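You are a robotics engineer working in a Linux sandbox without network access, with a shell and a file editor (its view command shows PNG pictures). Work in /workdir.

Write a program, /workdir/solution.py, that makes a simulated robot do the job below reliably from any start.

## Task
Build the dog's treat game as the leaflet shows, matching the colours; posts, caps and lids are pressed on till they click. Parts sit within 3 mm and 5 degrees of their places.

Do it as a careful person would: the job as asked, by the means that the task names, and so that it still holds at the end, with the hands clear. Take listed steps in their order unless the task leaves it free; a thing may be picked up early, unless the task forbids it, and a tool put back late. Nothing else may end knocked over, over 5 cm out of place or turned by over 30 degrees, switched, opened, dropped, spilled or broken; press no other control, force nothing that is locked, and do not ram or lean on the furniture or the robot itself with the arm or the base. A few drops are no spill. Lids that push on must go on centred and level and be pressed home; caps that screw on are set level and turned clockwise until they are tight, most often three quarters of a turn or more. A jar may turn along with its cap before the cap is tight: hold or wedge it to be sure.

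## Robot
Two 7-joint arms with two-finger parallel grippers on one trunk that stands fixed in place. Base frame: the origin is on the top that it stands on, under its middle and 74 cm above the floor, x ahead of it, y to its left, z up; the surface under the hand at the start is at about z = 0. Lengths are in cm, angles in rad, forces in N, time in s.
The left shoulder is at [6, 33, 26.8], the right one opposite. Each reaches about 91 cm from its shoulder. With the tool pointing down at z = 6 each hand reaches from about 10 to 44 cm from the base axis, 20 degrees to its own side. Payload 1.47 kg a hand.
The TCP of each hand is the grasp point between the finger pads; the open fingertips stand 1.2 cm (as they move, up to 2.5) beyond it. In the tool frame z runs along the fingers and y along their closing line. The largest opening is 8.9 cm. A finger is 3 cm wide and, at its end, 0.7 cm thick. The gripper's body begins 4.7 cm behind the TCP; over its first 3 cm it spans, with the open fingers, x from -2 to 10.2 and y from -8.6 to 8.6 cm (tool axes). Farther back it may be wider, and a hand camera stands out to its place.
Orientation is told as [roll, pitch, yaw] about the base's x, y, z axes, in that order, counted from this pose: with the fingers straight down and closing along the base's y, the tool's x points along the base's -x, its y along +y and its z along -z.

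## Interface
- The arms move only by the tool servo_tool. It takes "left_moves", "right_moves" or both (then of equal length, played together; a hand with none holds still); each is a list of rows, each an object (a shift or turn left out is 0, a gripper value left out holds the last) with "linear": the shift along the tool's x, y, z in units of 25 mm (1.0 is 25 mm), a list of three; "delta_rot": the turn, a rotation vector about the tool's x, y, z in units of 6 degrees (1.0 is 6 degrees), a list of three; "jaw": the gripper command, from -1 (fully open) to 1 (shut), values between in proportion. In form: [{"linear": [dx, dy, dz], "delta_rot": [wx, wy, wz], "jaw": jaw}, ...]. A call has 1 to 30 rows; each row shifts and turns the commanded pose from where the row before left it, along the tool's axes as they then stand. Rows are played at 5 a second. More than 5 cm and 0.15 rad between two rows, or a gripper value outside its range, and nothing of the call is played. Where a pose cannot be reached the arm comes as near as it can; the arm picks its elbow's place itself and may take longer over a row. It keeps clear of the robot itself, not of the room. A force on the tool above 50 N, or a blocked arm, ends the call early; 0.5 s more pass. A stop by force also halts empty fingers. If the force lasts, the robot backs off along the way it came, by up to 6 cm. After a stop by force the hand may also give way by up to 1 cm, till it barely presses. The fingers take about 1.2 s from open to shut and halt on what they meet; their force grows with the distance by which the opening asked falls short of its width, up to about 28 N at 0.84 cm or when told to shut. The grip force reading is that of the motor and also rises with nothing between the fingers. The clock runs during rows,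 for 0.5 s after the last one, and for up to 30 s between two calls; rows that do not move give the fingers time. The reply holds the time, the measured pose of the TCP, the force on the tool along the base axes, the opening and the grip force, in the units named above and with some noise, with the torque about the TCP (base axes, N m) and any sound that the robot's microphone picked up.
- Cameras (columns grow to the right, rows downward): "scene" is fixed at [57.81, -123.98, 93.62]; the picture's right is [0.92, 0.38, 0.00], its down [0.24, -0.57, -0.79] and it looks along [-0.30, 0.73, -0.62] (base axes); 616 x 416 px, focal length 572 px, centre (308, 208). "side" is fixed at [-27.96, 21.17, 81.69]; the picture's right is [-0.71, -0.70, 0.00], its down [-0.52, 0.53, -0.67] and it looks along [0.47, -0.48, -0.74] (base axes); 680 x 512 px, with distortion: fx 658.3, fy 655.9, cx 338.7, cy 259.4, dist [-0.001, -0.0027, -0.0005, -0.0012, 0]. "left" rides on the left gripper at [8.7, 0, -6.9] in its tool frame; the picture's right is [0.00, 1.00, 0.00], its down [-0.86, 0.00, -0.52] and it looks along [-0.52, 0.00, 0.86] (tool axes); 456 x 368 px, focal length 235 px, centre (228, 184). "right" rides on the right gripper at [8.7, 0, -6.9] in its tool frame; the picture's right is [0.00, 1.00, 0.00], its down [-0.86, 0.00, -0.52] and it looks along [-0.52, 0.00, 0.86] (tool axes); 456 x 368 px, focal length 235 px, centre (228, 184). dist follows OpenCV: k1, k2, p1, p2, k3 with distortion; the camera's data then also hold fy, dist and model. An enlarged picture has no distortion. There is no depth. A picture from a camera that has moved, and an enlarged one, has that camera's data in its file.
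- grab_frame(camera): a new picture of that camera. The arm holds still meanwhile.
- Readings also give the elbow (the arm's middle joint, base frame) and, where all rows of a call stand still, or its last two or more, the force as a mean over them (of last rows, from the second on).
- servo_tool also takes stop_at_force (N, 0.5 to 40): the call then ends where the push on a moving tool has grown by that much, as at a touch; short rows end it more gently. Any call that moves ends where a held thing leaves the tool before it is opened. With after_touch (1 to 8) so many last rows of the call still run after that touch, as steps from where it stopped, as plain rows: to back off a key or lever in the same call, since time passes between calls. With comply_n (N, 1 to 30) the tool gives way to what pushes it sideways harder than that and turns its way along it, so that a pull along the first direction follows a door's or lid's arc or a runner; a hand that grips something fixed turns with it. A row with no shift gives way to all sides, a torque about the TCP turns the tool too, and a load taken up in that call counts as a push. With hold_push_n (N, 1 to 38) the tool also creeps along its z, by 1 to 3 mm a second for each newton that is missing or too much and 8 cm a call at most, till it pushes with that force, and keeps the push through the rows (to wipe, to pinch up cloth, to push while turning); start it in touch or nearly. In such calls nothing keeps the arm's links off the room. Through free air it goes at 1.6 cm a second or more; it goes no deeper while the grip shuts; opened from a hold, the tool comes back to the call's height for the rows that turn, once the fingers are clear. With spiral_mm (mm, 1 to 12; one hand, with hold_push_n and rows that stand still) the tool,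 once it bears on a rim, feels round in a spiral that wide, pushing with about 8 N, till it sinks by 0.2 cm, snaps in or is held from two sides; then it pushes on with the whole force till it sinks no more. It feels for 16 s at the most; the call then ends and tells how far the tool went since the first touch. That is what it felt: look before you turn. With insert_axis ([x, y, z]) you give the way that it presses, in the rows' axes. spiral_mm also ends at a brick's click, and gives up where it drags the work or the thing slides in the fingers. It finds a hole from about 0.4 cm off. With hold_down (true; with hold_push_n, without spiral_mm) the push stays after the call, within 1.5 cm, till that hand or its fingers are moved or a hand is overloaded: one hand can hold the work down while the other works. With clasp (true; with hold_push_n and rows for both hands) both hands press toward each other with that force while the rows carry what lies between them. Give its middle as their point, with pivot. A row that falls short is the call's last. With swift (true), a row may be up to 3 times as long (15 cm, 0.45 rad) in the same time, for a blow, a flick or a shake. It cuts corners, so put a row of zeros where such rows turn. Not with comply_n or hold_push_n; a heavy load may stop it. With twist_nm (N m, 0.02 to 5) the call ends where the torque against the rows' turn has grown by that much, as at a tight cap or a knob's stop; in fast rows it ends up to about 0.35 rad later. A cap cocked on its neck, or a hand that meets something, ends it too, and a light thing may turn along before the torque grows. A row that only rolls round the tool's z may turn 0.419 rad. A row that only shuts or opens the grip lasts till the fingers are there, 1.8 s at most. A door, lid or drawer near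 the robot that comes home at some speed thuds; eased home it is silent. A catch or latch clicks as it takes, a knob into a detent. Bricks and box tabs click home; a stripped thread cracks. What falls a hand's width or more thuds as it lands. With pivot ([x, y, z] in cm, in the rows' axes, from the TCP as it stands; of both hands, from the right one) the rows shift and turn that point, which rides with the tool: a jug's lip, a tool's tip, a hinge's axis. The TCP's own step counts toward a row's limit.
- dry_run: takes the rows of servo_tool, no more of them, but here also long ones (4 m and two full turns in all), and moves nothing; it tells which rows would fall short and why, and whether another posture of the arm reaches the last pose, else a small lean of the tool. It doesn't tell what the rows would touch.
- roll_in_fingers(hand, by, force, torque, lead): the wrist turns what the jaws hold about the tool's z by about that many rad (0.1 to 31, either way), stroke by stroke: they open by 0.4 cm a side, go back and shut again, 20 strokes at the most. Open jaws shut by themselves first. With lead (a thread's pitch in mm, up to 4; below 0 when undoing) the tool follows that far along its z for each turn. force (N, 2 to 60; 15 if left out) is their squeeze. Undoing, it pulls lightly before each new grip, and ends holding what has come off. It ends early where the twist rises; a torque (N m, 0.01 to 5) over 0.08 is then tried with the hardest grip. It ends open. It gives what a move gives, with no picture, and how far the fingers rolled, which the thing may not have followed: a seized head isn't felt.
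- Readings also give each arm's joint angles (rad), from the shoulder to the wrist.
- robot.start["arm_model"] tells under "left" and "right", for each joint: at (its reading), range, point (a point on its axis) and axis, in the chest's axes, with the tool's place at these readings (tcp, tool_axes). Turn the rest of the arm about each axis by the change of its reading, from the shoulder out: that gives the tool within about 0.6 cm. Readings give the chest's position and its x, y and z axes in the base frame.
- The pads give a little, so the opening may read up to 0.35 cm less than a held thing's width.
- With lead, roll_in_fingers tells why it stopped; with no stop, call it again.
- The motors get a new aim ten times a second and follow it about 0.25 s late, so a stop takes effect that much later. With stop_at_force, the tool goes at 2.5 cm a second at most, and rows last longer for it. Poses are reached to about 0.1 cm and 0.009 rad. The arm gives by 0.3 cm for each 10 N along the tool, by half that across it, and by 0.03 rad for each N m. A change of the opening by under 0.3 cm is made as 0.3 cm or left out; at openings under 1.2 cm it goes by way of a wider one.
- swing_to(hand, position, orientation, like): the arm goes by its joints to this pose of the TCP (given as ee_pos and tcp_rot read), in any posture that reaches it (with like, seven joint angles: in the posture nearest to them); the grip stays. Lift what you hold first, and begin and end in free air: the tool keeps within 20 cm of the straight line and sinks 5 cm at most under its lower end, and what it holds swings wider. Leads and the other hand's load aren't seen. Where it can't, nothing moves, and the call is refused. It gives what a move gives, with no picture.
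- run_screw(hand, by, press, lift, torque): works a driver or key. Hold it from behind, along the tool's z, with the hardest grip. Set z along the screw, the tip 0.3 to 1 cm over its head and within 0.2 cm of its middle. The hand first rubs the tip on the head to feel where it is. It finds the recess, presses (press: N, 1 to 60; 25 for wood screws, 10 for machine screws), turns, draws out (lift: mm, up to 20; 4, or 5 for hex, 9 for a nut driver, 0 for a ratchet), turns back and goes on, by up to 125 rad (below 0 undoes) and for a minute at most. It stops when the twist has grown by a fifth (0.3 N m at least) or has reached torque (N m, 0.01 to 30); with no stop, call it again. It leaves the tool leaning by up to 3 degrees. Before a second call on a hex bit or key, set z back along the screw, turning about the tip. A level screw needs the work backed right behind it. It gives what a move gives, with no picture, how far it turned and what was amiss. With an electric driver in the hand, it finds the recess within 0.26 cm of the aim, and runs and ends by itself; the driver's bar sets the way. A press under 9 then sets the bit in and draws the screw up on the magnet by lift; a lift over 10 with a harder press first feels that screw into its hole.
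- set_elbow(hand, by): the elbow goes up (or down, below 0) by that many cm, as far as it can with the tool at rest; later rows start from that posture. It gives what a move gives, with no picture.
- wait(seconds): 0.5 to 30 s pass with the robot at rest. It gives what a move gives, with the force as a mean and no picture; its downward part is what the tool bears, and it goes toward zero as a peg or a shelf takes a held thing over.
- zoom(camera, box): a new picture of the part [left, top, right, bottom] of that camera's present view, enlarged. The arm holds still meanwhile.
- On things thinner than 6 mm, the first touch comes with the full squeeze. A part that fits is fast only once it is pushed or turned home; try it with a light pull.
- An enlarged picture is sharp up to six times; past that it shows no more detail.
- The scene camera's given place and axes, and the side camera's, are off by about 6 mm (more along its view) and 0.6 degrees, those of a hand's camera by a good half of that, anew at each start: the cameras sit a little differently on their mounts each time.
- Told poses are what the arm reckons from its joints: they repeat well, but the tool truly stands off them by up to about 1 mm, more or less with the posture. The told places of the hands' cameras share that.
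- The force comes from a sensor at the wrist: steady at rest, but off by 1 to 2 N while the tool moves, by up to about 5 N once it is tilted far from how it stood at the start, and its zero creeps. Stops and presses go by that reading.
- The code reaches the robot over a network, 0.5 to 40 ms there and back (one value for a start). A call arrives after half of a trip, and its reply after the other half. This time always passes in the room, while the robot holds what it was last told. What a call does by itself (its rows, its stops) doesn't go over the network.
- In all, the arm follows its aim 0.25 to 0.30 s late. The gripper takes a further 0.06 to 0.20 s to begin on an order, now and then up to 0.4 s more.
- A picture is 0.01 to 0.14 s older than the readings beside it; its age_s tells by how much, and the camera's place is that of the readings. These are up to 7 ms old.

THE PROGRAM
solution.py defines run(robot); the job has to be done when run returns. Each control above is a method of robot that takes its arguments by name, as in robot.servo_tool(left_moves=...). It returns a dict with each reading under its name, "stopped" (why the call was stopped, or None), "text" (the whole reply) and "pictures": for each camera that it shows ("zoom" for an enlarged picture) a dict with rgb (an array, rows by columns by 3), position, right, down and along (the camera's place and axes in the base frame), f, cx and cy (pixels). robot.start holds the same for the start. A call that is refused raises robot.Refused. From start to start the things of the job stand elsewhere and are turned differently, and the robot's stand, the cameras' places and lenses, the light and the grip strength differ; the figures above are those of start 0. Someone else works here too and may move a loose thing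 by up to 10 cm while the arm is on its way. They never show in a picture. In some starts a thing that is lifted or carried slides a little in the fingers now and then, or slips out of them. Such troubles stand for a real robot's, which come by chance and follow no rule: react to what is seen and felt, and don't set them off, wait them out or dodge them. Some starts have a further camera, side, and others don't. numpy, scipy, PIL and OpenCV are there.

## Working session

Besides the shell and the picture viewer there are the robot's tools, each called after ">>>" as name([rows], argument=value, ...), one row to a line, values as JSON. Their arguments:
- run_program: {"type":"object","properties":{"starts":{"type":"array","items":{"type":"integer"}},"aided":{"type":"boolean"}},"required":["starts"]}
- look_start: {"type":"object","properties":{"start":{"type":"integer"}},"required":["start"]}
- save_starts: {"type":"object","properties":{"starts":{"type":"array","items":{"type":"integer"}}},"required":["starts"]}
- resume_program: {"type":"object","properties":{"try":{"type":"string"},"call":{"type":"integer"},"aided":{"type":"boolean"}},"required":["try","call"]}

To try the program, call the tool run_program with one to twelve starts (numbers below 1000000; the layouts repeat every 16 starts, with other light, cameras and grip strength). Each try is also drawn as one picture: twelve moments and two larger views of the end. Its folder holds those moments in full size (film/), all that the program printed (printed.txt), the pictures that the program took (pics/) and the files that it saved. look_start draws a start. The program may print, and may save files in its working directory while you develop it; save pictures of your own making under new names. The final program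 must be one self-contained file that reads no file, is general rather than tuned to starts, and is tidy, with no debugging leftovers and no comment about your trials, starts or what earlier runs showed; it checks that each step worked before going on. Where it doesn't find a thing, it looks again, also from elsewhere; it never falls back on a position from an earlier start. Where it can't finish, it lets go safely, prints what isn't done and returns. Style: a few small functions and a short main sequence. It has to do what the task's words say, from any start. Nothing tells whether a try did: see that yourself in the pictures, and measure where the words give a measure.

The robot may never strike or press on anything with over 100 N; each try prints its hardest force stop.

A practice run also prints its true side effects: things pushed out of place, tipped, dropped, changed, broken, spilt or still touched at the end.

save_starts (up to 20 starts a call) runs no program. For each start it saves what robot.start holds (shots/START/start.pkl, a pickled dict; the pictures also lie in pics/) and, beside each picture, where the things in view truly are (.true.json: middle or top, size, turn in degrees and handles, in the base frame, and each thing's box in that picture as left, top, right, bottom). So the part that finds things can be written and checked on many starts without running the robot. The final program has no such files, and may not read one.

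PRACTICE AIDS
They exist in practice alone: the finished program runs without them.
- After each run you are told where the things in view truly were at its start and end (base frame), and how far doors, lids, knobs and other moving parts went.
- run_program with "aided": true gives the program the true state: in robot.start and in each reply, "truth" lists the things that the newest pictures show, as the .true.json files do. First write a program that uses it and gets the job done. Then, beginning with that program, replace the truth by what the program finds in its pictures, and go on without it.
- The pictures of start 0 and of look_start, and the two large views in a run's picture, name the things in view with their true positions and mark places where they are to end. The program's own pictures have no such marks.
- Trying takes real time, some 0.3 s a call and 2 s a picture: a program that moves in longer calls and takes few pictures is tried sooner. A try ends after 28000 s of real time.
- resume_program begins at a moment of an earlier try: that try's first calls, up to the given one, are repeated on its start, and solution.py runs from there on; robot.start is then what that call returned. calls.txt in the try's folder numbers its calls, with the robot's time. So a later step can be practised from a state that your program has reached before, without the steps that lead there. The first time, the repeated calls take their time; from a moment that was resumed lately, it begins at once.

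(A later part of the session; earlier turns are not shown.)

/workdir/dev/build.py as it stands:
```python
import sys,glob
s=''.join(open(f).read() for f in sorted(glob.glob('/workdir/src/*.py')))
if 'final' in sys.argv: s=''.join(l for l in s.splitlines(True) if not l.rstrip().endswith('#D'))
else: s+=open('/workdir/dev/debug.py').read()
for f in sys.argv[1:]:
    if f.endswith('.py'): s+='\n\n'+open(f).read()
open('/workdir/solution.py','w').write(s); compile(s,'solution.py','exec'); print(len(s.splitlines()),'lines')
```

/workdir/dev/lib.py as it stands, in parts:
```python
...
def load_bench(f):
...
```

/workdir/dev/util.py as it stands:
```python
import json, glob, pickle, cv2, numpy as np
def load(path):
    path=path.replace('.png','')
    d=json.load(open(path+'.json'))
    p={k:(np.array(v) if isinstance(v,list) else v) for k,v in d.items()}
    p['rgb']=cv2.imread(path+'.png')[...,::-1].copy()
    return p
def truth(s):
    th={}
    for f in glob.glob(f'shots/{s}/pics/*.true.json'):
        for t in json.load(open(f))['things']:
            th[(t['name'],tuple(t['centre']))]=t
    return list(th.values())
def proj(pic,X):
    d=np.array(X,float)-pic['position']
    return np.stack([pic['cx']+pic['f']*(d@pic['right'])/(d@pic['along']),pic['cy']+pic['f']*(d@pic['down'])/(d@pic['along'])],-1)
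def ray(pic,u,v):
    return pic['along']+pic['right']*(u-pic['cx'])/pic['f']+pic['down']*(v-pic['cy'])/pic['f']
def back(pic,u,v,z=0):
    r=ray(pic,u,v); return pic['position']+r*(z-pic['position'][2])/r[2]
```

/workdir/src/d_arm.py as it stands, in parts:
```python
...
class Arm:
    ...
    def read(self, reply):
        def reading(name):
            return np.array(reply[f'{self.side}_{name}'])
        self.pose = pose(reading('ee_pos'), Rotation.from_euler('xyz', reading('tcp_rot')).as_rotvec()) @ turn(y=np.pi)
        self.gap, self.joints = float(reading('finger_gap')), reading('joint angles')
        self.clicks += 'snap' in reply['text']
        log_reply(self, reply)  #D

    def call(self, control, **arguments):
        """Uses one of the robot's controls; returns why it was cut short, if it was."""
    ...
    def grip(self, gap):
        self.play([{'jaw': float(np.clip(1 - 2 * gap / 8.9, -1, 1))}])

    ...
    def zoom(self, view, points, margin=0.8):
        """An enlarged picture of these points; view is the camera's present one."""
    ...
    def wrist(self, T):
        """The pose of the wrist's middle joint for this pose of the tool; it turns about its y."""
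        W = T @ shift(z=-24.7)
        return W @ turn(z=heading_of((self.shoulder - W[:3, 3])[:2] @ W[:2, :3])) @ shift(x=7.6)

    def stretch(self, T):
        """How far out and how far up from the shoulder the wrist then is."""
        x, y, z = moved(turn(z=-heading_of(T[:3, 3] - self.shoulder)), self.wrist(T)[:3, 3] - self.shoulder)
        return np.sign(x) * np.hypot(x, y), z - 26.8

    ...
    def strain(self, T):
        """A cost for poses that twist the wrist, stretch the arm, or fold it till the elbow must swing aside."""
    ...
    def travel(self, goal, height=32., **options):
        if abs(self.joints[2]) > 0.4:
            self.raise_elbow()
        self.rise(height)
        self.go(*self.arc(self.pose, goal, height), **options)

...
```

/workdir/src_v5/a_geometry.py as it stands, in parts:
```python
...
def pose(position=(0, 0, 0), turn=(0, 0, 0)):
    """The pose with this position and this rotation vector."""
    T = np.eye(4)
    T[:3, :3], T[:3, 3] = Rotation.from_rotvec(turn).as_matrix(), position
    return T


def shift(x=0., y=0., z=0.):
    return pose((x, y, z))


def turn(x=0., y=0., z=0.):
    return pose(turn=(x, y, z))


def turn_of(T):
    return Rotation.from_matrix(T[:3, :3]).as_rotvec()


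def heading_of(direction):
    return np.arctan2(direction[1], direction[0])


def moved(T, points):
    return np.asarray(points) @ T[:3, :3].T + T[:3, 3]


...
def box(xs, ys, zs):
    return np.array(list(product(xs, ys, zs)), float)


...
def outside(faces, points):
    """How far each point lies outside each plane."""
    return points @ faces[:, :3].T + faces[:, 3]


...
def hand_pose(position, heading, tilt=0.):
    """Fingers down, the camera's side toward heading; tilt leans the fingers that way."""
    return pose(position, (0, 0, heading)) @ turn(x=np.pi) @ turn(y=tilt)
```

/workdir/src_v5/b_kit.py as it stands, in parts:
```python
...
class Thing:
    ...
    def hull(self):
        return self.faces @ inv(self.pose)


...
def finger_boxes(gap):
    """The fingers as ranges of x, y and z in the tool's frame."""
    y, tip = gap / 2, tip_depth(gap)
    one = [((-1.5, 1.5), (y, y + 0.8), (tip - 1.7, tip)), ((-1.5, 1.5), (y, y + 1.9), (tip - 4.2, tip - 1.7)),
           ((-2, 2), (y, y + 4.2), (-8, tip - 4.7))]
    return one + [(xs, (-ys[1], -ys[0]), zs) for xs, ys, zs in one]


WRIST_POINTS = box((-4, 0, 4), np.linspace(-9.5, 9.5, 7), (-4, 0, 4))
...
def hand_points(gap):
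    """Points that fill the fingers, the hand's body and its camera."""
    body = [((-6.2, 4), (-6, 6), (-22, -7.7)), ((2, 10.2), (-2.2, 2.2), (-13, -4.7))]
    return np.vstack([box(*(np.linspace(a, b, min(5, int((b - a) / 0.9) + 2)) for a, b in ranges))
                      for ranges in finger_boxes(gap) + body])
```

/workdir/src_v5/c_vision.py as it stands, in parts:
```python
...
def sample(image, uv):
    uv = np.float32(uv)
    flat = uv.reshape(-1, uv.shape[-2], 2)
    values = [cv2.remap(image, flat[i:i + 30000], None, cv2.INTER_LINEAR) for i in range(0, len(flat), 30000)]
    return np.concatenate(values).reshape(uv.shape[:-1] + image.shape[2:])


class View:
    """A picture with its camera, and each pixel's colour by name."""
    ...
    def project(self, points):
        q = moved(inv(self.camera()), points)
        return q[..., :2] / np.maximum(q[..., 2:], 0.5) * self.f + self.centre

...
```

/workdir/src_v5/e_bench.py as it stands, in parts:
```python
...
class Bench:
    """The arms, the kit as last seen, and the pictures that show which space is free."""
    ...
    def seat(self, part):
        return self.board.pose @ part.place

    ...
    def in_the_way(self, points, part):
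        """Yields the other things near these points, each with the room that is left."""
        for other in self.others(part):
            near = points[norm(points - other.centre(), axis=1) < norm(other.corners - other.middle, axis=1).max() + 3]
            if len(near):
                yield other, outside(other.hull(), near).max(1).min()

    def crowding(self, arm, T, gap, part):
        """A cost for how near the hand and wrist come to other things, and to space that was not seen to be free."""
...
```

```bash
cd /workdir && tail -32 runs/034_start81/log.txt | cut -c1-230; echo; tail -32 runs/034_start81/moves.txt | cut -c1-250 | head -22
```

```text
righted [1 0 0] [-1.21 -0.43 -2.99] [-0.02 -0.03 -0.  ]
lowered [1 0 0] [-0.21  1.39 -9.38] [-0.08  0.2  -0.  ]
   ! t=671.6 stopped in row 17 (right hand): the force on the tool changed by as much as was asked; the commanded pose now  ['heard: snap']
pressed 22 0.01 1
fit#59 t=673.9 board 0.98 [ 30.54 -23.66   1.52] -72.55
fit#60 t=673.9 orange lid 1.00 [ 35.84 -27.    13.99] -132.25
error orange lid [-0.06  0.02  0.16] [-0.05 -0.27  0.3 ]
===== green cup
no reach right 2.74 [37.95 -0.4   5.99 -0.63 -0.09 -0.12] [24.39  0.77  7.89  0.45  0.06 -0.14] False
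no reach right 3.31 [37.95 -0.4   5.99 -0.63 -0.09 -0.12] [24.42  0.77  7.89  0.71  0.1  -0.11] False
plan green cup right 3.57 build [37.95 -0.4   5.99 -0.63 -0.09 -0.12] [24.66  0.78  7.89 -2.05 -0.13  0.07]
   search green cup 0.62
find green cup 0.99 [ 41.08 -48.02   2.29]
   search green cup 0.62
find green cup 0.98 [ 28.18 -47.11   2.2 ]
orient green cup [0. 0. 0. 0.]
fit#61 t=687.0 green cup 0.94 [ 41.1  -48.01   2.23] 0.07
plan green cup right -3.42 build [38.02 -0.4   5.9  -0.64 -0.09 -0.12] [24.66  0.78  7.89 -2.05 -0.13  0.07]
last look 0.96 0.03
carry 23.46
fit#62 t=707.6 green cup 0.99 [ 23.5  -15.83  16.  ] -12.29 [-0.76 -0.04  5.91][ 5.3   8.5  60.02] [-0.69 -0.01  5.85][ 4.51  7.5  60.17]
fit#63 t=707.6 board 0.98 [ 30.55 -23.65   1.5 ] -72.59
fit#64 t=707.6 board 0.00 [ 30.55 -23.65   1.5 ] -72.59
TROUBLE 1 t=711.6 green cup stopped in row 3 (right hand): the force on the tool changed by as much as was asked; the commanded pose now lies on the row's line, as far along as the tool got
TROUBLE 2 t=716.3 green cup it found no way there; nothing moved
TROUBLE 3 t=718.4 green cup it found no way there; nothing moved
TROUBLE 4 t=720.4 green cup it found no way there; nothing moved
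TROUBLE 5 t=722.5 green cup it found no way there; nothing moved
TROUBLE 6 t=724.6 green cup it found no way there; nothing moved
TROUBLE 7 t=726.7 green cup it found no way there; nothing moved
TROUBLE 8 t=728.8 green cup it found no way there; nothing moved
TROUBLE 9 t=730.8 green cup it found no way there; nothing moved

t=676.2 right p=[35.8, -27.1, 25.99] F=[-0.6, 0.0, 0.4] gap=2.2 q=[-2.505, 0.649, 2.78, 2.484, -0.216, 1.276, 1.676] el=[-3.99, -42.71, 53.1]  []
t=680.4 right p=[35.8, -27.11, 25.99] F=[-0.6, -0.1, 0.5] gap=3.92 q=[-2.503, 0.651, 2.78, 2.484, -0.218, 1.276, 1.676] el=[-3.99, -42.71, 53.1]  []
t=681.5 right p=[35.8, -27.11, 25.98] F=[-0.6, 0.1, 0.6] gap=3.92 q=[-2.686, 0.618, 2.925, 2.489, -0.122, 1.258, 1.581] el=[-4.99, -39.59, 53.6]  []
t=682.5 right p=[35.68, -27.06, 32.0] F=[-0.7, 0.0, 0.6] gap=3.92 q=[-2.471, 0.658, 2.798, 2.318, -0.202, 1.449, 1.684] el=[-3.94, -43.12, 53.0]  []
t=685.9 right p=[40.31, -46.62, 15.02] F=[-0.5, -0.5, 0.4] gap=3.92 q=[-2.457, 0.539, 2.152, 2.581, -0.738, 0.904, 1.255] el=[-0.99, -44.32, 53.41]  []
t=687.0 right p=[40.32, -46.6, 15.05] F=[-0.4, -0.6, 0.5] gap=3.92 q=[-2.459, 0.541, 2.155, 2.583, -0.74, 0.902, 1.255] el=[-1.0, -44.42, 53.4]  []
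t=689.0 right p=[40.32, -46.61, 15.05] F=[-0.5, -0.7, 0.5] gap=3.92 q=[-2.459, 0.541, 2.155, 2.583, -0.74, 0.902, 1.255] el=[-1.0, -44.42, 53.4]  []
t=689.8 right p=[40.29, -46.7, 14.71] F=[-0.4, -0.6, 0.6] gap=3.92 q=[-2.452, 0.539, 2.136, 2.583, -0.733, 0.894, 1.244] el=[-0.91, -44.49, 53.41]  []
t=692.3 right p=[40.76, -47.32, 9.92] F=[-0.2, -0.3, 0.5] gap=3.92 q=[-2.33, 0.367, 1.943, 2.611, -0.733, 0.689, 1.248] el=[3.61, -42.7, 54.8]  []
t=693.5 right p=[40.76, -47.31, 9.93] F=[-0.3, -0.3, 0.5] gap=3.92 q=[-2.332, 0.367, 1.943, 2.611, -0.735, 0.689, 1.248] el=[3.5, -42.71, 54.79]  []
t=696.2 right p=[41.03, -47.87, 5.82] F=[-0.4, -0.4, 0.6] gap=3.92 q=[-2.009, 0.147, 1.58, 2.639, -0.564, 0.445, 1.117] el=[9.01, -39.09, 55.81]  []
t=697.6 right p=[41.02, -47.86, 5.81] F=[-0.4, -0.4, 0.6] gap=1.88 q=[-2.007, 0.147, 1.578, 2.641, -0.564, 0.445, 1.117] el=[9.01, -39.09, 55.81]  []
t=699.4 right p=[40.97, -47.83, 8.88] F=[-0.4, -0.6, -0.1] gap=1.88 q=[-2.304, 0.295, 1.89, 2.615, -0.677, 0.613, 1.194] el=[4.99, -41.5, 55.3]  []
t=700.5 right p=[40.94, -47.78, 8.85] F=[-0.6, -0.5, 0.1] gap=1.88 q=[-2.426, 0.227, 2.016, 2.628, -0.565, 0.569, 1.114] el=[5.8, -39.4, 55.9]  []
t=702.1 right p=[40.87, -47.71, 23.5] F=[-0.4, -0.1, -0.3] gap=1.88 q=[-2.585, 0.578, 2.36, 2.412, -0.571, 1.129, 1.134] el=[-2.99, -42.89, 53.42]  []
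t=706.5 right p=[23.43, -15.7, 19.61] F=[-0.5, -0.4, 0.1] gap=1.88 q=[-1.775, 0.787, 2.733, 2.716, -0.41, 1.304, 2.485] el=[4.5, -50.39, 50.89]  []
t=707.6 right p=[23.42, -15.68, 19.66] F=[-0.4, -0.5, 0.3] gap=1.88 q=[-1.775, 0.787, 2.733, 2.716, -0.41, 1.304, 2.485] el=[4.5, -50.39, 50.89]  []
t=710.4 right p=[23.82, -15.24, 10.88] F=[-0.1, -0.2, 0.0] gap=1.88 q=[-1.719, 0.452, 2.608, 2.763, -0.424, 1.045, 2.482] el=[7.3, -42.0, 55.09]  []
t=711.6 right p=[23.81, -15.14, 10.59] F=[-1.6, -0.4, 1.2] gap=1.88 q=[-1.714, 0.449, 2.604, 2.77, -0.435, 1.031, 2.498] el=[7.39, -41.89, 55.2] stopped in row 3 (right hand): the force on the tool changed by as much as was asked; the commanded pose 
t=713.7 right p=[23.76, -15.19, 10.63] F=[-0.3, 0.9, 1.5] gap=1.88 q=[-1.71, 0.45, 2.599, 2.766, -0.429, 1.035, 2.487] el=[7.5, -42.01, 55.1]  []
t=714.5 right p=[23.76, -15.19, 10.63] F=[-0.3, 0.9, 1.5] gap=1.88 q=[-1.71, 0.45, 2.599, 2.766, -0.429, 1.035, 2.487] el=[7.5, -42.01, 55.1]  []
t=716.3 right p=[23.66, -15.2, 30.97] F=[-0.2, -0.2, 0.2] gap=1.88 q=[-1.682, 0.663, 2.766, 2.311, -0.314, 1.705, 2.443] el=[6.29, -47.3, 52.91]  []
```

```bash
cd /workdir && grep -n -B12 -A12 "TROUBLE 3" runs/034_start80/log.txt | cut -c1-230; t=$(grep "TROUBLE 3" runs/034_start80/log.txt | sed 's/.*t=\([0-9.]*\) .*/\1/'); awk -F'[= ]' -v t=$t '$2>t-14 && $2<t+16' runs/034_start80/moves.txt | cut -c1-250
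```

```text
351-===== green cup
352-plan green cup right 5.49 build [31.13 -0.99  5.84  0.04 -0.01  0.15] [17.41 -0.2   7.88 -0.46  0.07  0.13]
353-   search green cup 0.62
354-find green cup 0.96 [ 23.   -58.85   2.12]
355-orient green cup [0. 0. 0. 0.]
356-fit#79 t=825.9 green cup 1.00 [ 22.99 -58.83   2.04] 16.93
357-plan green cup right -4.40 build [31.1  -0.99  5.72 -0.28  0.04  0.14] [17.41 -0.2   7.88 -0.46  0.07  0.13]
358-last look 0.99 0.05
359-carry 23.56
360-fit#80 t=844.2 green cup 0.95 [ 22.72 -36.39  16.05] 51.64 [0.61 0.04 5.95][-8.49 -8.43 89.64] [0.65 0.02 5.94][-6.89 -6.49 90.07]
361-fit#81 t=844.2 board 0.98 [ 27.39 -26.98   1.46] -90.63
362-fit#82 t=844.2 board 0.00 [ 27.4  -26.99   1.47] -90.64
363:TROUBLE 3 t=848.6 green cup stopped in row 3 (right hand): the force on the tool changed by as much as was asked; the commanded pose now lies on the row's line, as far along as the tool got
364-carry 23.68
365-set down [ 0.07 -0.04  0.05] [-0.53 -0.06 -0.5   2.63  0.04  0.74  0.23]
366-fit#83 t=876.8 board 0.94 [ 27.34 -26.99   1.43] -90.66
367-   search green cup 0.62
368-   search green cup 0.60
369-   search green cup 0.62
370-   search green cup 0.83
371-   search green cup 0.78
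372-   search green cup 0.75
373-orient green cup [0. 0. 0. 0.]
374-fit#84 t=894.3 green cup 0.98 [ 23.09 -58.95   2.19] 28.02 [ 23.09 -58.95  -0.11][-0.16 -0.05 28.02]
375-error green cup [-10.83 -19.62  -1.88] [ 0.16  0.07 -1.32]
t=834.9 right p=[22.99, -59.08, 5.71] F=[-0.3, -0.2, 0.2] gap=3.84 q=[-0.211, -0.124, -0.824, 2.681, -0.077, 0.693, 0.318] el=[5.09, -36.69, 56.3]  []
t=836.2 right p=[22.99, -59.08, 5.71] F=[0.0, -0.1, 0.1] gap=1.89 q=[-0.211, -0.124, -0.824, 2.681, -0.077, 0.693, 0.318] el=[5.09, -36.69, 56.3]  []
t=837.9 right p=[23.0, -59.13, 8.72] F=[-0.3, 0.4, 0.3] gap=1.89 q=[-0.257, -0.241, -0.78, 2.655, -0.171, 0.813, 0.396] el=[1.79, -35.71, 56.1]  []
t=838.8 right p=[22.99, -59.12, 8.72] F=[-0.1, 0.0, -0.2] gap=1.89 q=[-0.257, -0.241, -0.78, 2.655, -0.171, 0.813, 0.396] el=[1.79, -35.71, 56.1]  []
t=840.3 right p=[23.03, -59.13, 23.62] F=[0.2, -0.2, 0.4] gap=1.89 q=[-0.305, -0.532, -0.614, 2.398, -0.234, 1.337, 0.52] el=[-5.59, -32.5, 54.2]  []
t=843.1 right p=[23.03, -36.58, 19.69] F=[0.0, -0.2, 0.0] gap=1.89 q=[-0.054, -1.019, -0.188, 2.848, -0.087, 1.436, 0.543] el=[-16.29, -32.81, 46.6]  []
t=844.2 right p=[23.04, -36.58, 19.73] F=[-0.1, -0.2, -0.2] gap=1.89 q=[-0.054, -1.019, -0.188, 2.847, -0.087, 1.436, 0.543] el=[-16.29, -32.81, 46.6]  []
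t=847.3 right p=[23.67, -37.06, 10.79] F=[-0.5, -0.2, 0.0] gap=1.89 q=[-0.052, -0.677, -0.335, 2.939, -0.089, 1.124, 0.426] el=[-8.6, -34.02, 52.7]  []
t=848.6 right p=[23.74, -37.11, 9.92] F=[-1.5, -1.4, 0.2] gap=1.89 q=[-0.052, -0.648, -0.34, 2.951, -0.089, 1.082, 0.421] el=[-7.8, -34.01, 53.19] stopped in row 3 (right hand): the force on the tool changed by as much as was asked; the commanded pos
t=850.6 right p=[23.74, -37.1, 9.92] F=[-1.5, -1.3, -0.3] gap=1.89 q=[-0.052, -0.648, -0.34, 2.953, -0.089, 1.08, 0.419] el=[-7.8, -34.01, 53.19]  []
t=851.4 right p=[23.74, -37.1, 9.92] F=[-1.5, -1.2, 0.0] gap=1.89 q=[-0.052, -0.648, -0.34, 2.953, -0.089, 1.08, 0.419] el=[-7.8, -34.01, 53.19]  []
t=853.3 right p=[23.88, -36.99, 30.99] F=[-0.3, -0.1, -0.1] gap=1.89 q=[-0.026, -0.817, -0.22, 2.426, -0.003, 1.773, 0.508] el=[-11.89, -33.72, 50.59]  []
t=854.4 right p=[23.9, -37.02, 30.98] F=[-0.4, -0.1, 0.1] gap=1.89 q=[-0.269, -0.791, -0.065, 2.426, 0.075, 1.778, 0.363] el=[-10.61, -28.79, 51.09]  []
t=857.3 right p=[23.06, -59.39, 14.71] F=[-0.2, -0.4, 0.2] gap=1.89 q=[-0.56, -0.3, -0.457, 2.539, -0.086, 1.058, 0.34] el=[1.19, -32.71, 56.2]  []
t=858.2 right p=[23.06, -59.32, 14.71] F=[0.0, 0.1, -0.1] gap=1.89 q=[-0.56, -0.302, -0.456, 2.539, -0.086, 1.061, 0.34] el=[1.19, -32.71, 56.2]  []
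t=861.1 right p=[23.21, -59.34, 8.7] F=[-0.4, -0.2, 0.0] gap=1.89 q=[-0.539, -0.15, -0.487, 2.611, -0.026, 0.848, 0.281] el=[4.91, -35.19, 56.5]  []
```

```bash
cd /workdir && python3 - <<'EOF'
import re,glob
for d in sorted(glob.glob('runs/034_start*'))+sorted(glob.glob('runs/020_start*')):
    L=open(d+'/moves.txt').read().split('\n'); state={}
    for i,l in enumerate(L):
        m=re.match(r't=(\S+) (\w+) p=(\[.*?\]).*q=(\[.*?\])',l)
        if not m: continue
        q=eval(m.group(4)); f=max(abs(q[2]),abs(q[4]))>1.7
        if f!=state.get(m.group(2),False):
            print(d,'flipped' if f else 'plain',m.group(1),m.group(2),m.group(3),q)
        state[m.group(2)]=f
EOF
```

```text
runs/034_start81 flipped 110.0 right [9.29, 11.43, 11.43] [-0.396, -0.29, 1.868, 2.279, 0.38, 0.817, 0.796]
runs/034_start81 plain 696.2 right [41.03, -47.87, 5.82] [-2.009, 0.147, 1.58, 2.639, -0.564, 0.445, 1.117]
runs/034_start81 flipped 699.4 right [40.97, -47.83, 8.88] [-2.304, 0.295, 1.89, 2.615, -0.677, 0.613, 1.194]
runs/034_start83 flipped 381.8 left [40.1, -5.05, 13.39] [-0.845, -0.675, 1.758, 2.264, 0.532, 0.55, 0.651]
runs/034_start83 plain 384.8 left [38.02, -5.14, 21.47] [-0.592, -0.668, 1.454, 2.217, 0.438, 0.768, 0.684]
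runs/034_start87 flipped 18.2 right [54.9, -32.94, 34.01] [1.906, -0.126, -1.827, 1.676, -0.12, 1.435, -3.047]
runs/034_start87 plain 113.2 right [12.25, 11.46, 15.26] [2.854, 0.876, -1.66, 2.169, 0.934, 1.258, 0.454]
runs/034_start95 flipped 510.7 right [16.22, 4.31, 6.62] [-0.375, -0.258, 1.714, 2.525, 0.45, 0.628, -0.466]
runs/034_start95 plain 825.2 right [32.82, -65.36, 9.73] [-2.347, 0.841, 1.569, 2.327, -0.998, 1.094, 0.724]
runs/020_start55 flipped 1030.4 right [41.17, -61.53, 8.83] [1.243, -0.374, -2.042, 2.805, -0.026, -0.515, -0.492]
runs/020_start55 plain 1043.8 right [18.3, -30.5, 19.73] [0.319, -1.014, 0.661, 2.868, -0.061, 1.627, 2.154]
runs/020_start60 flipped 710.5 right [41.66, -64.41, 6.0] [0.916, -1.18, -1.674, 2.442, -1.812, 0.962, 1.089]
runs/020_start60 plain 722.2 right [21.87, -33.66, 21.8] [0.648, -1.573, -0.834, 2.789, -0.426, 1.7, -1.302]
runs/020_start62 flipped 109.2 right [12.36, 9.92, 11.4] [-0.401, -0.225, 1.813, 2.325, 0.298, 0.791, 1.08]
runs/020_start62 plain 112.4 right [12.34, 9.94, 14.38] [-0.148, -0.141, 1.557, 2.297, 0.176, 0.86, 1.168]
```

```bash
cd /workdir && cat dev/lib.py | head -40; cat > dev/t20.py <<'EOF'
exec(open('/workdir/dev/lib.py').read())
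for f in ('runs/034_start80/trouble3.pkl','runs/034_start81/trouble1.pkl'):
    r=load_bench(f); b=r[0]; part=r[1]; arm=b.arms[1]
    def rooms(T,gap=1.9):
        P=np.vstack([moved(T,hand_points(gap)),moved(arm.wrist(T),WRIST_POINTS)]); out=[]
        for o,room in b.in_the_way(P,part):
            if room<1.5:
                i=outside(o.hull(),P).max(1).argmin(); out.append(f'{o}:{room:.2f}@{moved(inv(T),P[i]).round(1)}')
        return out
    print(f,part,arm.pose[:3,3],rooms(arm.pose))
    held=arm.held; seat=b.seat(part); kind=part.kind
    held=held@turn(z=heading_of((inv(arm.pose@held)@seat)[:,0]))
    print('  lean now',np.degrees(turn_of(inv(seat)@arm.pose@held)))
    print('  straight',rooms(seat@inv(held)),arm.stretch(seat@inv(held)))
    for a in np.arange(8)*np.pi/4:
        way=np.array([np.cos(a),np.sin(a),0]); edge=shift(*way*2.5); mouth=seat@shift(z=kind.depth)@edge
        at=lambda h: mouth@shift(*way*-0.25)@shift(z=h)@turn(*np.cross((0,0,1),way)*0.11)@inv(held@edge)
        print('  ',way.round(1),'strain %.1f'%arm.strain(at(-0.45)),'crowd %.1f'%max(b.crowding(arm,at(h),1.9,part) for h in (2,-0.45)),rooms(at(-0.45)))
EOF
python3 dev/t20.py
```

```text
import sys,os,glob,json,time
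sys.path.insert(0,'/workdir/dev')
from util import load, truth
exec(''.join(open(f).read() for f in sorted(glob.glob('/workdir/src/*.py'))))
np.set_printoptions(precision=2,suppress=True,linewidth=160)
def yaw_of(T): return np.degrees(np.arctan2(T[1,0],T[0,0]))
def draw(view,things,sc=2,others=()):
    im=cv2.resize(np.clip(view.rgb,0,255).astype(np.uint8)[...,::-1],None,fx=sc,fy=sc,interpolation=cv2.INTER_CUBIC).copy()
    things=[t for t in things if t.pose is not None]
    for t in things:
        for c,P,n in view.outline(t,[o for o in [*things,*others] if o is not t]):
            for u in view.project(moved(t.pose,P)): cv2.circle(im,tuple(np.round((u+0.5)*sc-0.5).astype(int)),1 if sc>1.5 else 0,(255,0,255),-1)
    return im
def tile(ims,cols,out='dev/a.png'):
    H=max(i.shape[0] for i in ims);W=max(i.shape[1] for i in ims)
    M=np.zeros(((len(ims)+cols-1)//cols*H,cols*W,3),np.uint8)
    for k,i in enumerate(ims): M[k//cols*H:k//cols*H+i.shape[0],k%cols*W:k%cols*W+i.shape[1]]=i
    cv2.imwrite(out,M)
def log(*a): print(*[f'{x:.2f}' if isinstance(x,(float,np.floating)) else x for x in a])
def load_bench(f):
    import pickle
    d=pickle.load(open(f,'rb')); b=object.__new__(Bench); b.board,b.parts=Thing('board','wood'),parts_in_order(); b.board.pose=d['board']
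    for p,(T,base,c) in zip(b.parts,d['parts']):
        p.base=b.board if base else None; p.clicked=c
        if T is not None: p.pose=T
    b.arms=[]
    for a in d['arms']:
        x=object.__new__(Arm); vars(x).update(a); x.beyond=[]; b.arms.append(x)
    b.arm=b.arms[1]; b.overviews=[]
    for v in d['views']:
        x=object.__new__(View); vars(x).update(v); x.arm={'left':b.arms[0],'right':b.arms[1],None:None}[v['side']]
        x.free=np.float32(np.unpackbits(v['free'])[:np.prod(v['size'])].reshape(v['size'][::-1])); b.overviews.append(x)
    return b,(b.parts[d['part']] if d['part'] is not None else None),d['truth']
MOUNT=pose((8.7,0,-6.9),Rotation.from_matrix(np.array([[0,1,0],[-0.857,0,-0.515],[-0.515,0,0.857]]).T).as_rotvec())
def load_view(b,f,gap=0.,wide=None):
    p=load(f); w=load(wide) if wide else p
    arm=b.arms[0 if 'left' in (wide or f) else 1]; arm.pose=camera_pose(w)@inv(MOUNT); arm.gap=gap
    return View(p,arm)
runs/034_start80/trouble3.pkl green cup [ 23.74 -37.11   9.92] ['blue post:0.58@[ 2.  -5.2 -3.7]', 'tube:1.24@[ 2.  -5.2 -3.7]', 'blue cap:0.18@[ 2.  -5.2 -3.7]', 'orange lid:1.29@[ 2.  -5.2 -3.7]']
  lean now [-4.22  4.69 -0.17]
  straight ['blue post:0.90@[ 4.  -2.2 -6.8]', 'tube:1.06@[ 1.5 -6.  -7.7]', 'blue cap:0.34@[ 2.  -5.2 -6.6]', 'orange lid:0.61@[ 1.5 -6.  -7.7]'] (np.float64(14.544204409035185), np.float64(6.629041637671403))
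   [1. 0. 0.] strain 6.8 crowd 2.4 ['blue post:0.95@[ 2.  -5.2 -5.1]', 'blue cap:0.56@[ 2.  -5.2 -5.1]', 'orange lid:1.45@[ 1.5 -6.  -7.7]']
   [0.7 0.7 0. ] strain 7.8 crowd 48.9 ['blue post:0.31@[ 2.  -5.2 -5.1]', 'tube:1.14@[ 2.  -5.2 -5.1]', 'blue cap:-0.09@[ 2.  -5.2 -5.1]', 'orange lid:0.87@[ 1.4 -6.  -7.7]']
   [0. 1. 0.] strain 6.8 crowd 51.0 ['blue post:0.40@[ 4.1 -2.2 -4.7]', 'tube:0.56@[ 2.  -5.1 -5.1]', 'blue cap:-0.03@[ 4.1 -2.2 -6.8]', 'orange lid:0.46@[ 1.4 -6.  -7.7]']
   [-0.7  0.7  0. ] strain 6.0 crowd 50.8 ['blue post:0.63@[ 4.1 -2.2 -4.7]', 'tube:0.38@[ 2.  -5.1 -6.6]', 'blue cap:0.23@[ 4.1 -2.2 -4.7]', 'orange lid:0.16@[ 2.  -5.1 -6.6]']
   [-1.  0.  0.] strain 5.4 crowd 50.1 ['blue post:0.42@[ 6.1 -2.2 -4.7]', 'tube:0.78@[ 2.  -5.2 -6.6]', 'blue cap:0.02@[ 6.1 -2.2 -4.7]', 'orange lid:0.41@[ 2.  -5.2 -6.6]']
   [-0.7 -0.7  0. ] strain 6.8 crowd 4.8 ['blue post:0.64@[ 6.1 -2.2 -4.7]', 'blue cap:0.24@[ 6.1 -2.2 -4.7]', 'orange lid:1.21@[ 2.  -5.1 -6.6]']
   [-0. -1.  0.] strain 7.4 crowd 1.0 ['blue post:1.24@[ 6.1 -2.2 -4.7]', 'blue cap:0.84@[ 6.1 -2.2 -4.7]']
   [ 0.7 -0.7  0. ] strain 6.1 crowd 0.1 ['blue cap:1.24@[ 2.  -5.2 -5.1]']
runs/034_start81/trouble1.pkl green cup [ 23.81 -15.14  10.59] ['red post:1.00@[ 0.  -5.2 -3.7]', 'red cap:0.58@[ 2.  -5.1 -3.7]']
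  lean now [-4.04 -4.44  0.16]
  straight ['red cap:1.25@[-1.  -5.2 -6.6]'] (np.float64(19.44193077051351), np.float64(6.192887237836427))
   [1. 0. 0.] strain 6.2 crowd 0.1 ['red cap:1.24@[-2.  -5.2 -6.6]']
   [0.7 0.7 0. ] strain 6.8 crowd 2.3 ['red post:0.97@[ 2.  -5.1 -5.1]', 'red cap:0.57@[ 2.  -5.1 -5.1]', 'orange lid:1.41@[ 4.  -6.  -7.7]']
   [0. 1. 0.] strain 7.6 crowd 4.2 ['red post:0.69@[ 2.  -5.1 -5.1]', 'red cap:0.29@[ 2.  -5.1 -5.1]', 'orange lid:1.41@[ 4.  -6.  -7.7]']
   [-0.7  0.7  0. ] strain 8.5 crowd 2.3 ['red post:0.97@[ 2.  -5.1 -5.1]', 'red cap:0.57@[ 2.  -5.1 -5.1]']
   [-1.  0.  0.] strain 7.6 crowd 0.1 ['red cap:1.25@[ 0.  -5.1 -6.6]']
   [-0.7 -0.7  0. ] strain 6.8 crowd 0.0 []
   [-0. -1.  0.] strain 6.2 crowd 0.0 []
   [ 0.7 -0.7  0. ] strain 6.0 crowd 0.0 []
```

```bash
cd /workdir && cat > dev/x7.py <<'EOF'
# practice only: pictures of the gripper's linkage
def run(robot):
    b=Bench(robot); a=b.arms[1]; p=robot.start['pictures']['scene']; eye=np.array(p['position'])
    spot=np.array([35,-70,45.]); d=eye-spot
    T=hand_pose(spot,heading_of(d)+np.pi,-0.6)
    a.travel(T,45,within=np.inf); ims=[]
    for gap in (0,1.9,3,4.4,6,8.9):
        a.grip(gap); a.call('wait',seconds=1)
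        v=View(robot.grab_frame(camera='scene')['pictures']['scene'])
        uv=v.project(moved(a.pose,box([0],(-10,10),(-11,3.5)))); c=uv.mean(0); h=np.ptp(uv,axis=0).max()/2
        z=View(robot.zoom(camera='scene',box=[int(c[0]-h),int(c[1]-h*0.7),int(c[0]+h),int(c[1]+h*0.7)])['pictures']['zoom'])
        ys,zs=np.meshgrid(np.arange(-10,10,0.033),np.arange(-11,3.5,0.033))
        im=np.uint8(np.clip(sample(z.rgb,z.project(moved(a.pose,np.stack([0*ys,ys,zs],-1)))),0,255)**0.7*255**0.3)[...,::-1].copy()
        px=lambda y,z:(int((y+10)/0.033),int((z+11)/0.033))
        for xs,ys,zs in finger_boxes(a.gap): cv2.rectangle(im,px(ys[0],zs[0]),px(ys[1],zs[1]),(255,0,255),1)
        for y in range(-9,10): cv2.line(im,px(y,-11),px(y,-10.5 if y%5 else -10),(0,0,255),1)
        cv2.putText(im,f'{a.gap}',(5,420),0,0.8,(0,0,255),2); ims.append(im)
    cv2.imwrite('linkage.png',np.vstack([np.hstack(ims[i:i+2]) for i in (0,2,4)]))
    print(moved(inv(a.pose),eye))
EOF
python3 dev/build.py dev/x7.py
```

```text
1451 lines
```

>>> run_program(starts=[0], aided=true)

```text
start 0: the program ran to its end; ended at 30 s after 27 calls; force stops 0; side effects: none; picture: runs/035_start0/film.png
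truly, at the start (base frame, cm): treat game board middle [27.2, -27.0, 1.4], turned -91.0 degrees; green cup middle [33.1, -47.0, 2.3], turned 82.0 degrees; green cup middle [32.3, -54.8, 2.3], turned 71.0 degrees; green cup middle [23.0, -58.8, 2.3], turned 129.0 degrees; treat tube middle [22.1, -48.7, 5.0], turned -74.0 degrees; treat tube middle [8.7, -62.0, 5.0], turned -79.0 degrees; red post middle [11.9, 0.7, 6.0], turned -62.0 degrees; red post cap middle [26.6, 15.2, 1.0], turned -108.0 degrees; yellow post middle [22.6, 8.8, 6.0], turned -110.0 degrees; yellow post cap middle [21.0, 0.0, 1.0], turned -88.0 degrees; blue post middle [15.1, -4.7, 6.0], turned -101.0 degrees; blue post cap middle [40.0, -9.6, 1.0], turned -117.0 degrees; orange lid middle [30.3, -7.6, 0.8], turned 99.0 degrees; orange lid middle [45.2, -0.3, 0.8], turned 118.0 degrees; leaflet middle [61.7, -22.0, 13.3], turned -88.0 degrees
truly, at the end (base frame, cm): treat game board middle [27.2, -27.0, 1.4], turned -91.0 degrees; green cup middle [33.1, -47.0, 2.3], turned 82.0 degrees; green cup middle [32.3, -54.8, 2.3], turned 71.0 degrees; green cup middle [23.0, -58.8, 2.3], turned 129.0 degrees; treat tube middle [22.1, -48.7, 5.0], turned -74.0 degrees; treat tube middle [8.7, -62.0, 5.0], turned -79.0 degrees; red post middle [11.9, 0.7, 6.0], turned -62.0 degrees; red post cap middle [26.6, 15.2, 1.0], turned -108.0 degrees; yellow post middle [22.6, 8.8, 6.0], turned -110.0 degrees; yellow post cap middle [21.0, 0.0, 1.0], turned -88.0 degrees; blue post middle [15.1, -4.7, 6.0], turned -101.0 degrees; blue post cap middle [40.0, -9.6, 1.0], turned -117.0 degrees; orange lid middle [30.3, -7.6, 0.8], turned 99.0 degrees; orange lid middle [45.2, -0.3, 0.8], turned 118.0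 degrees; leaflet middle [61.7, -22.0, 13.3], turned -88.0 degrees
[-75.71   0.2   -6.95]
```

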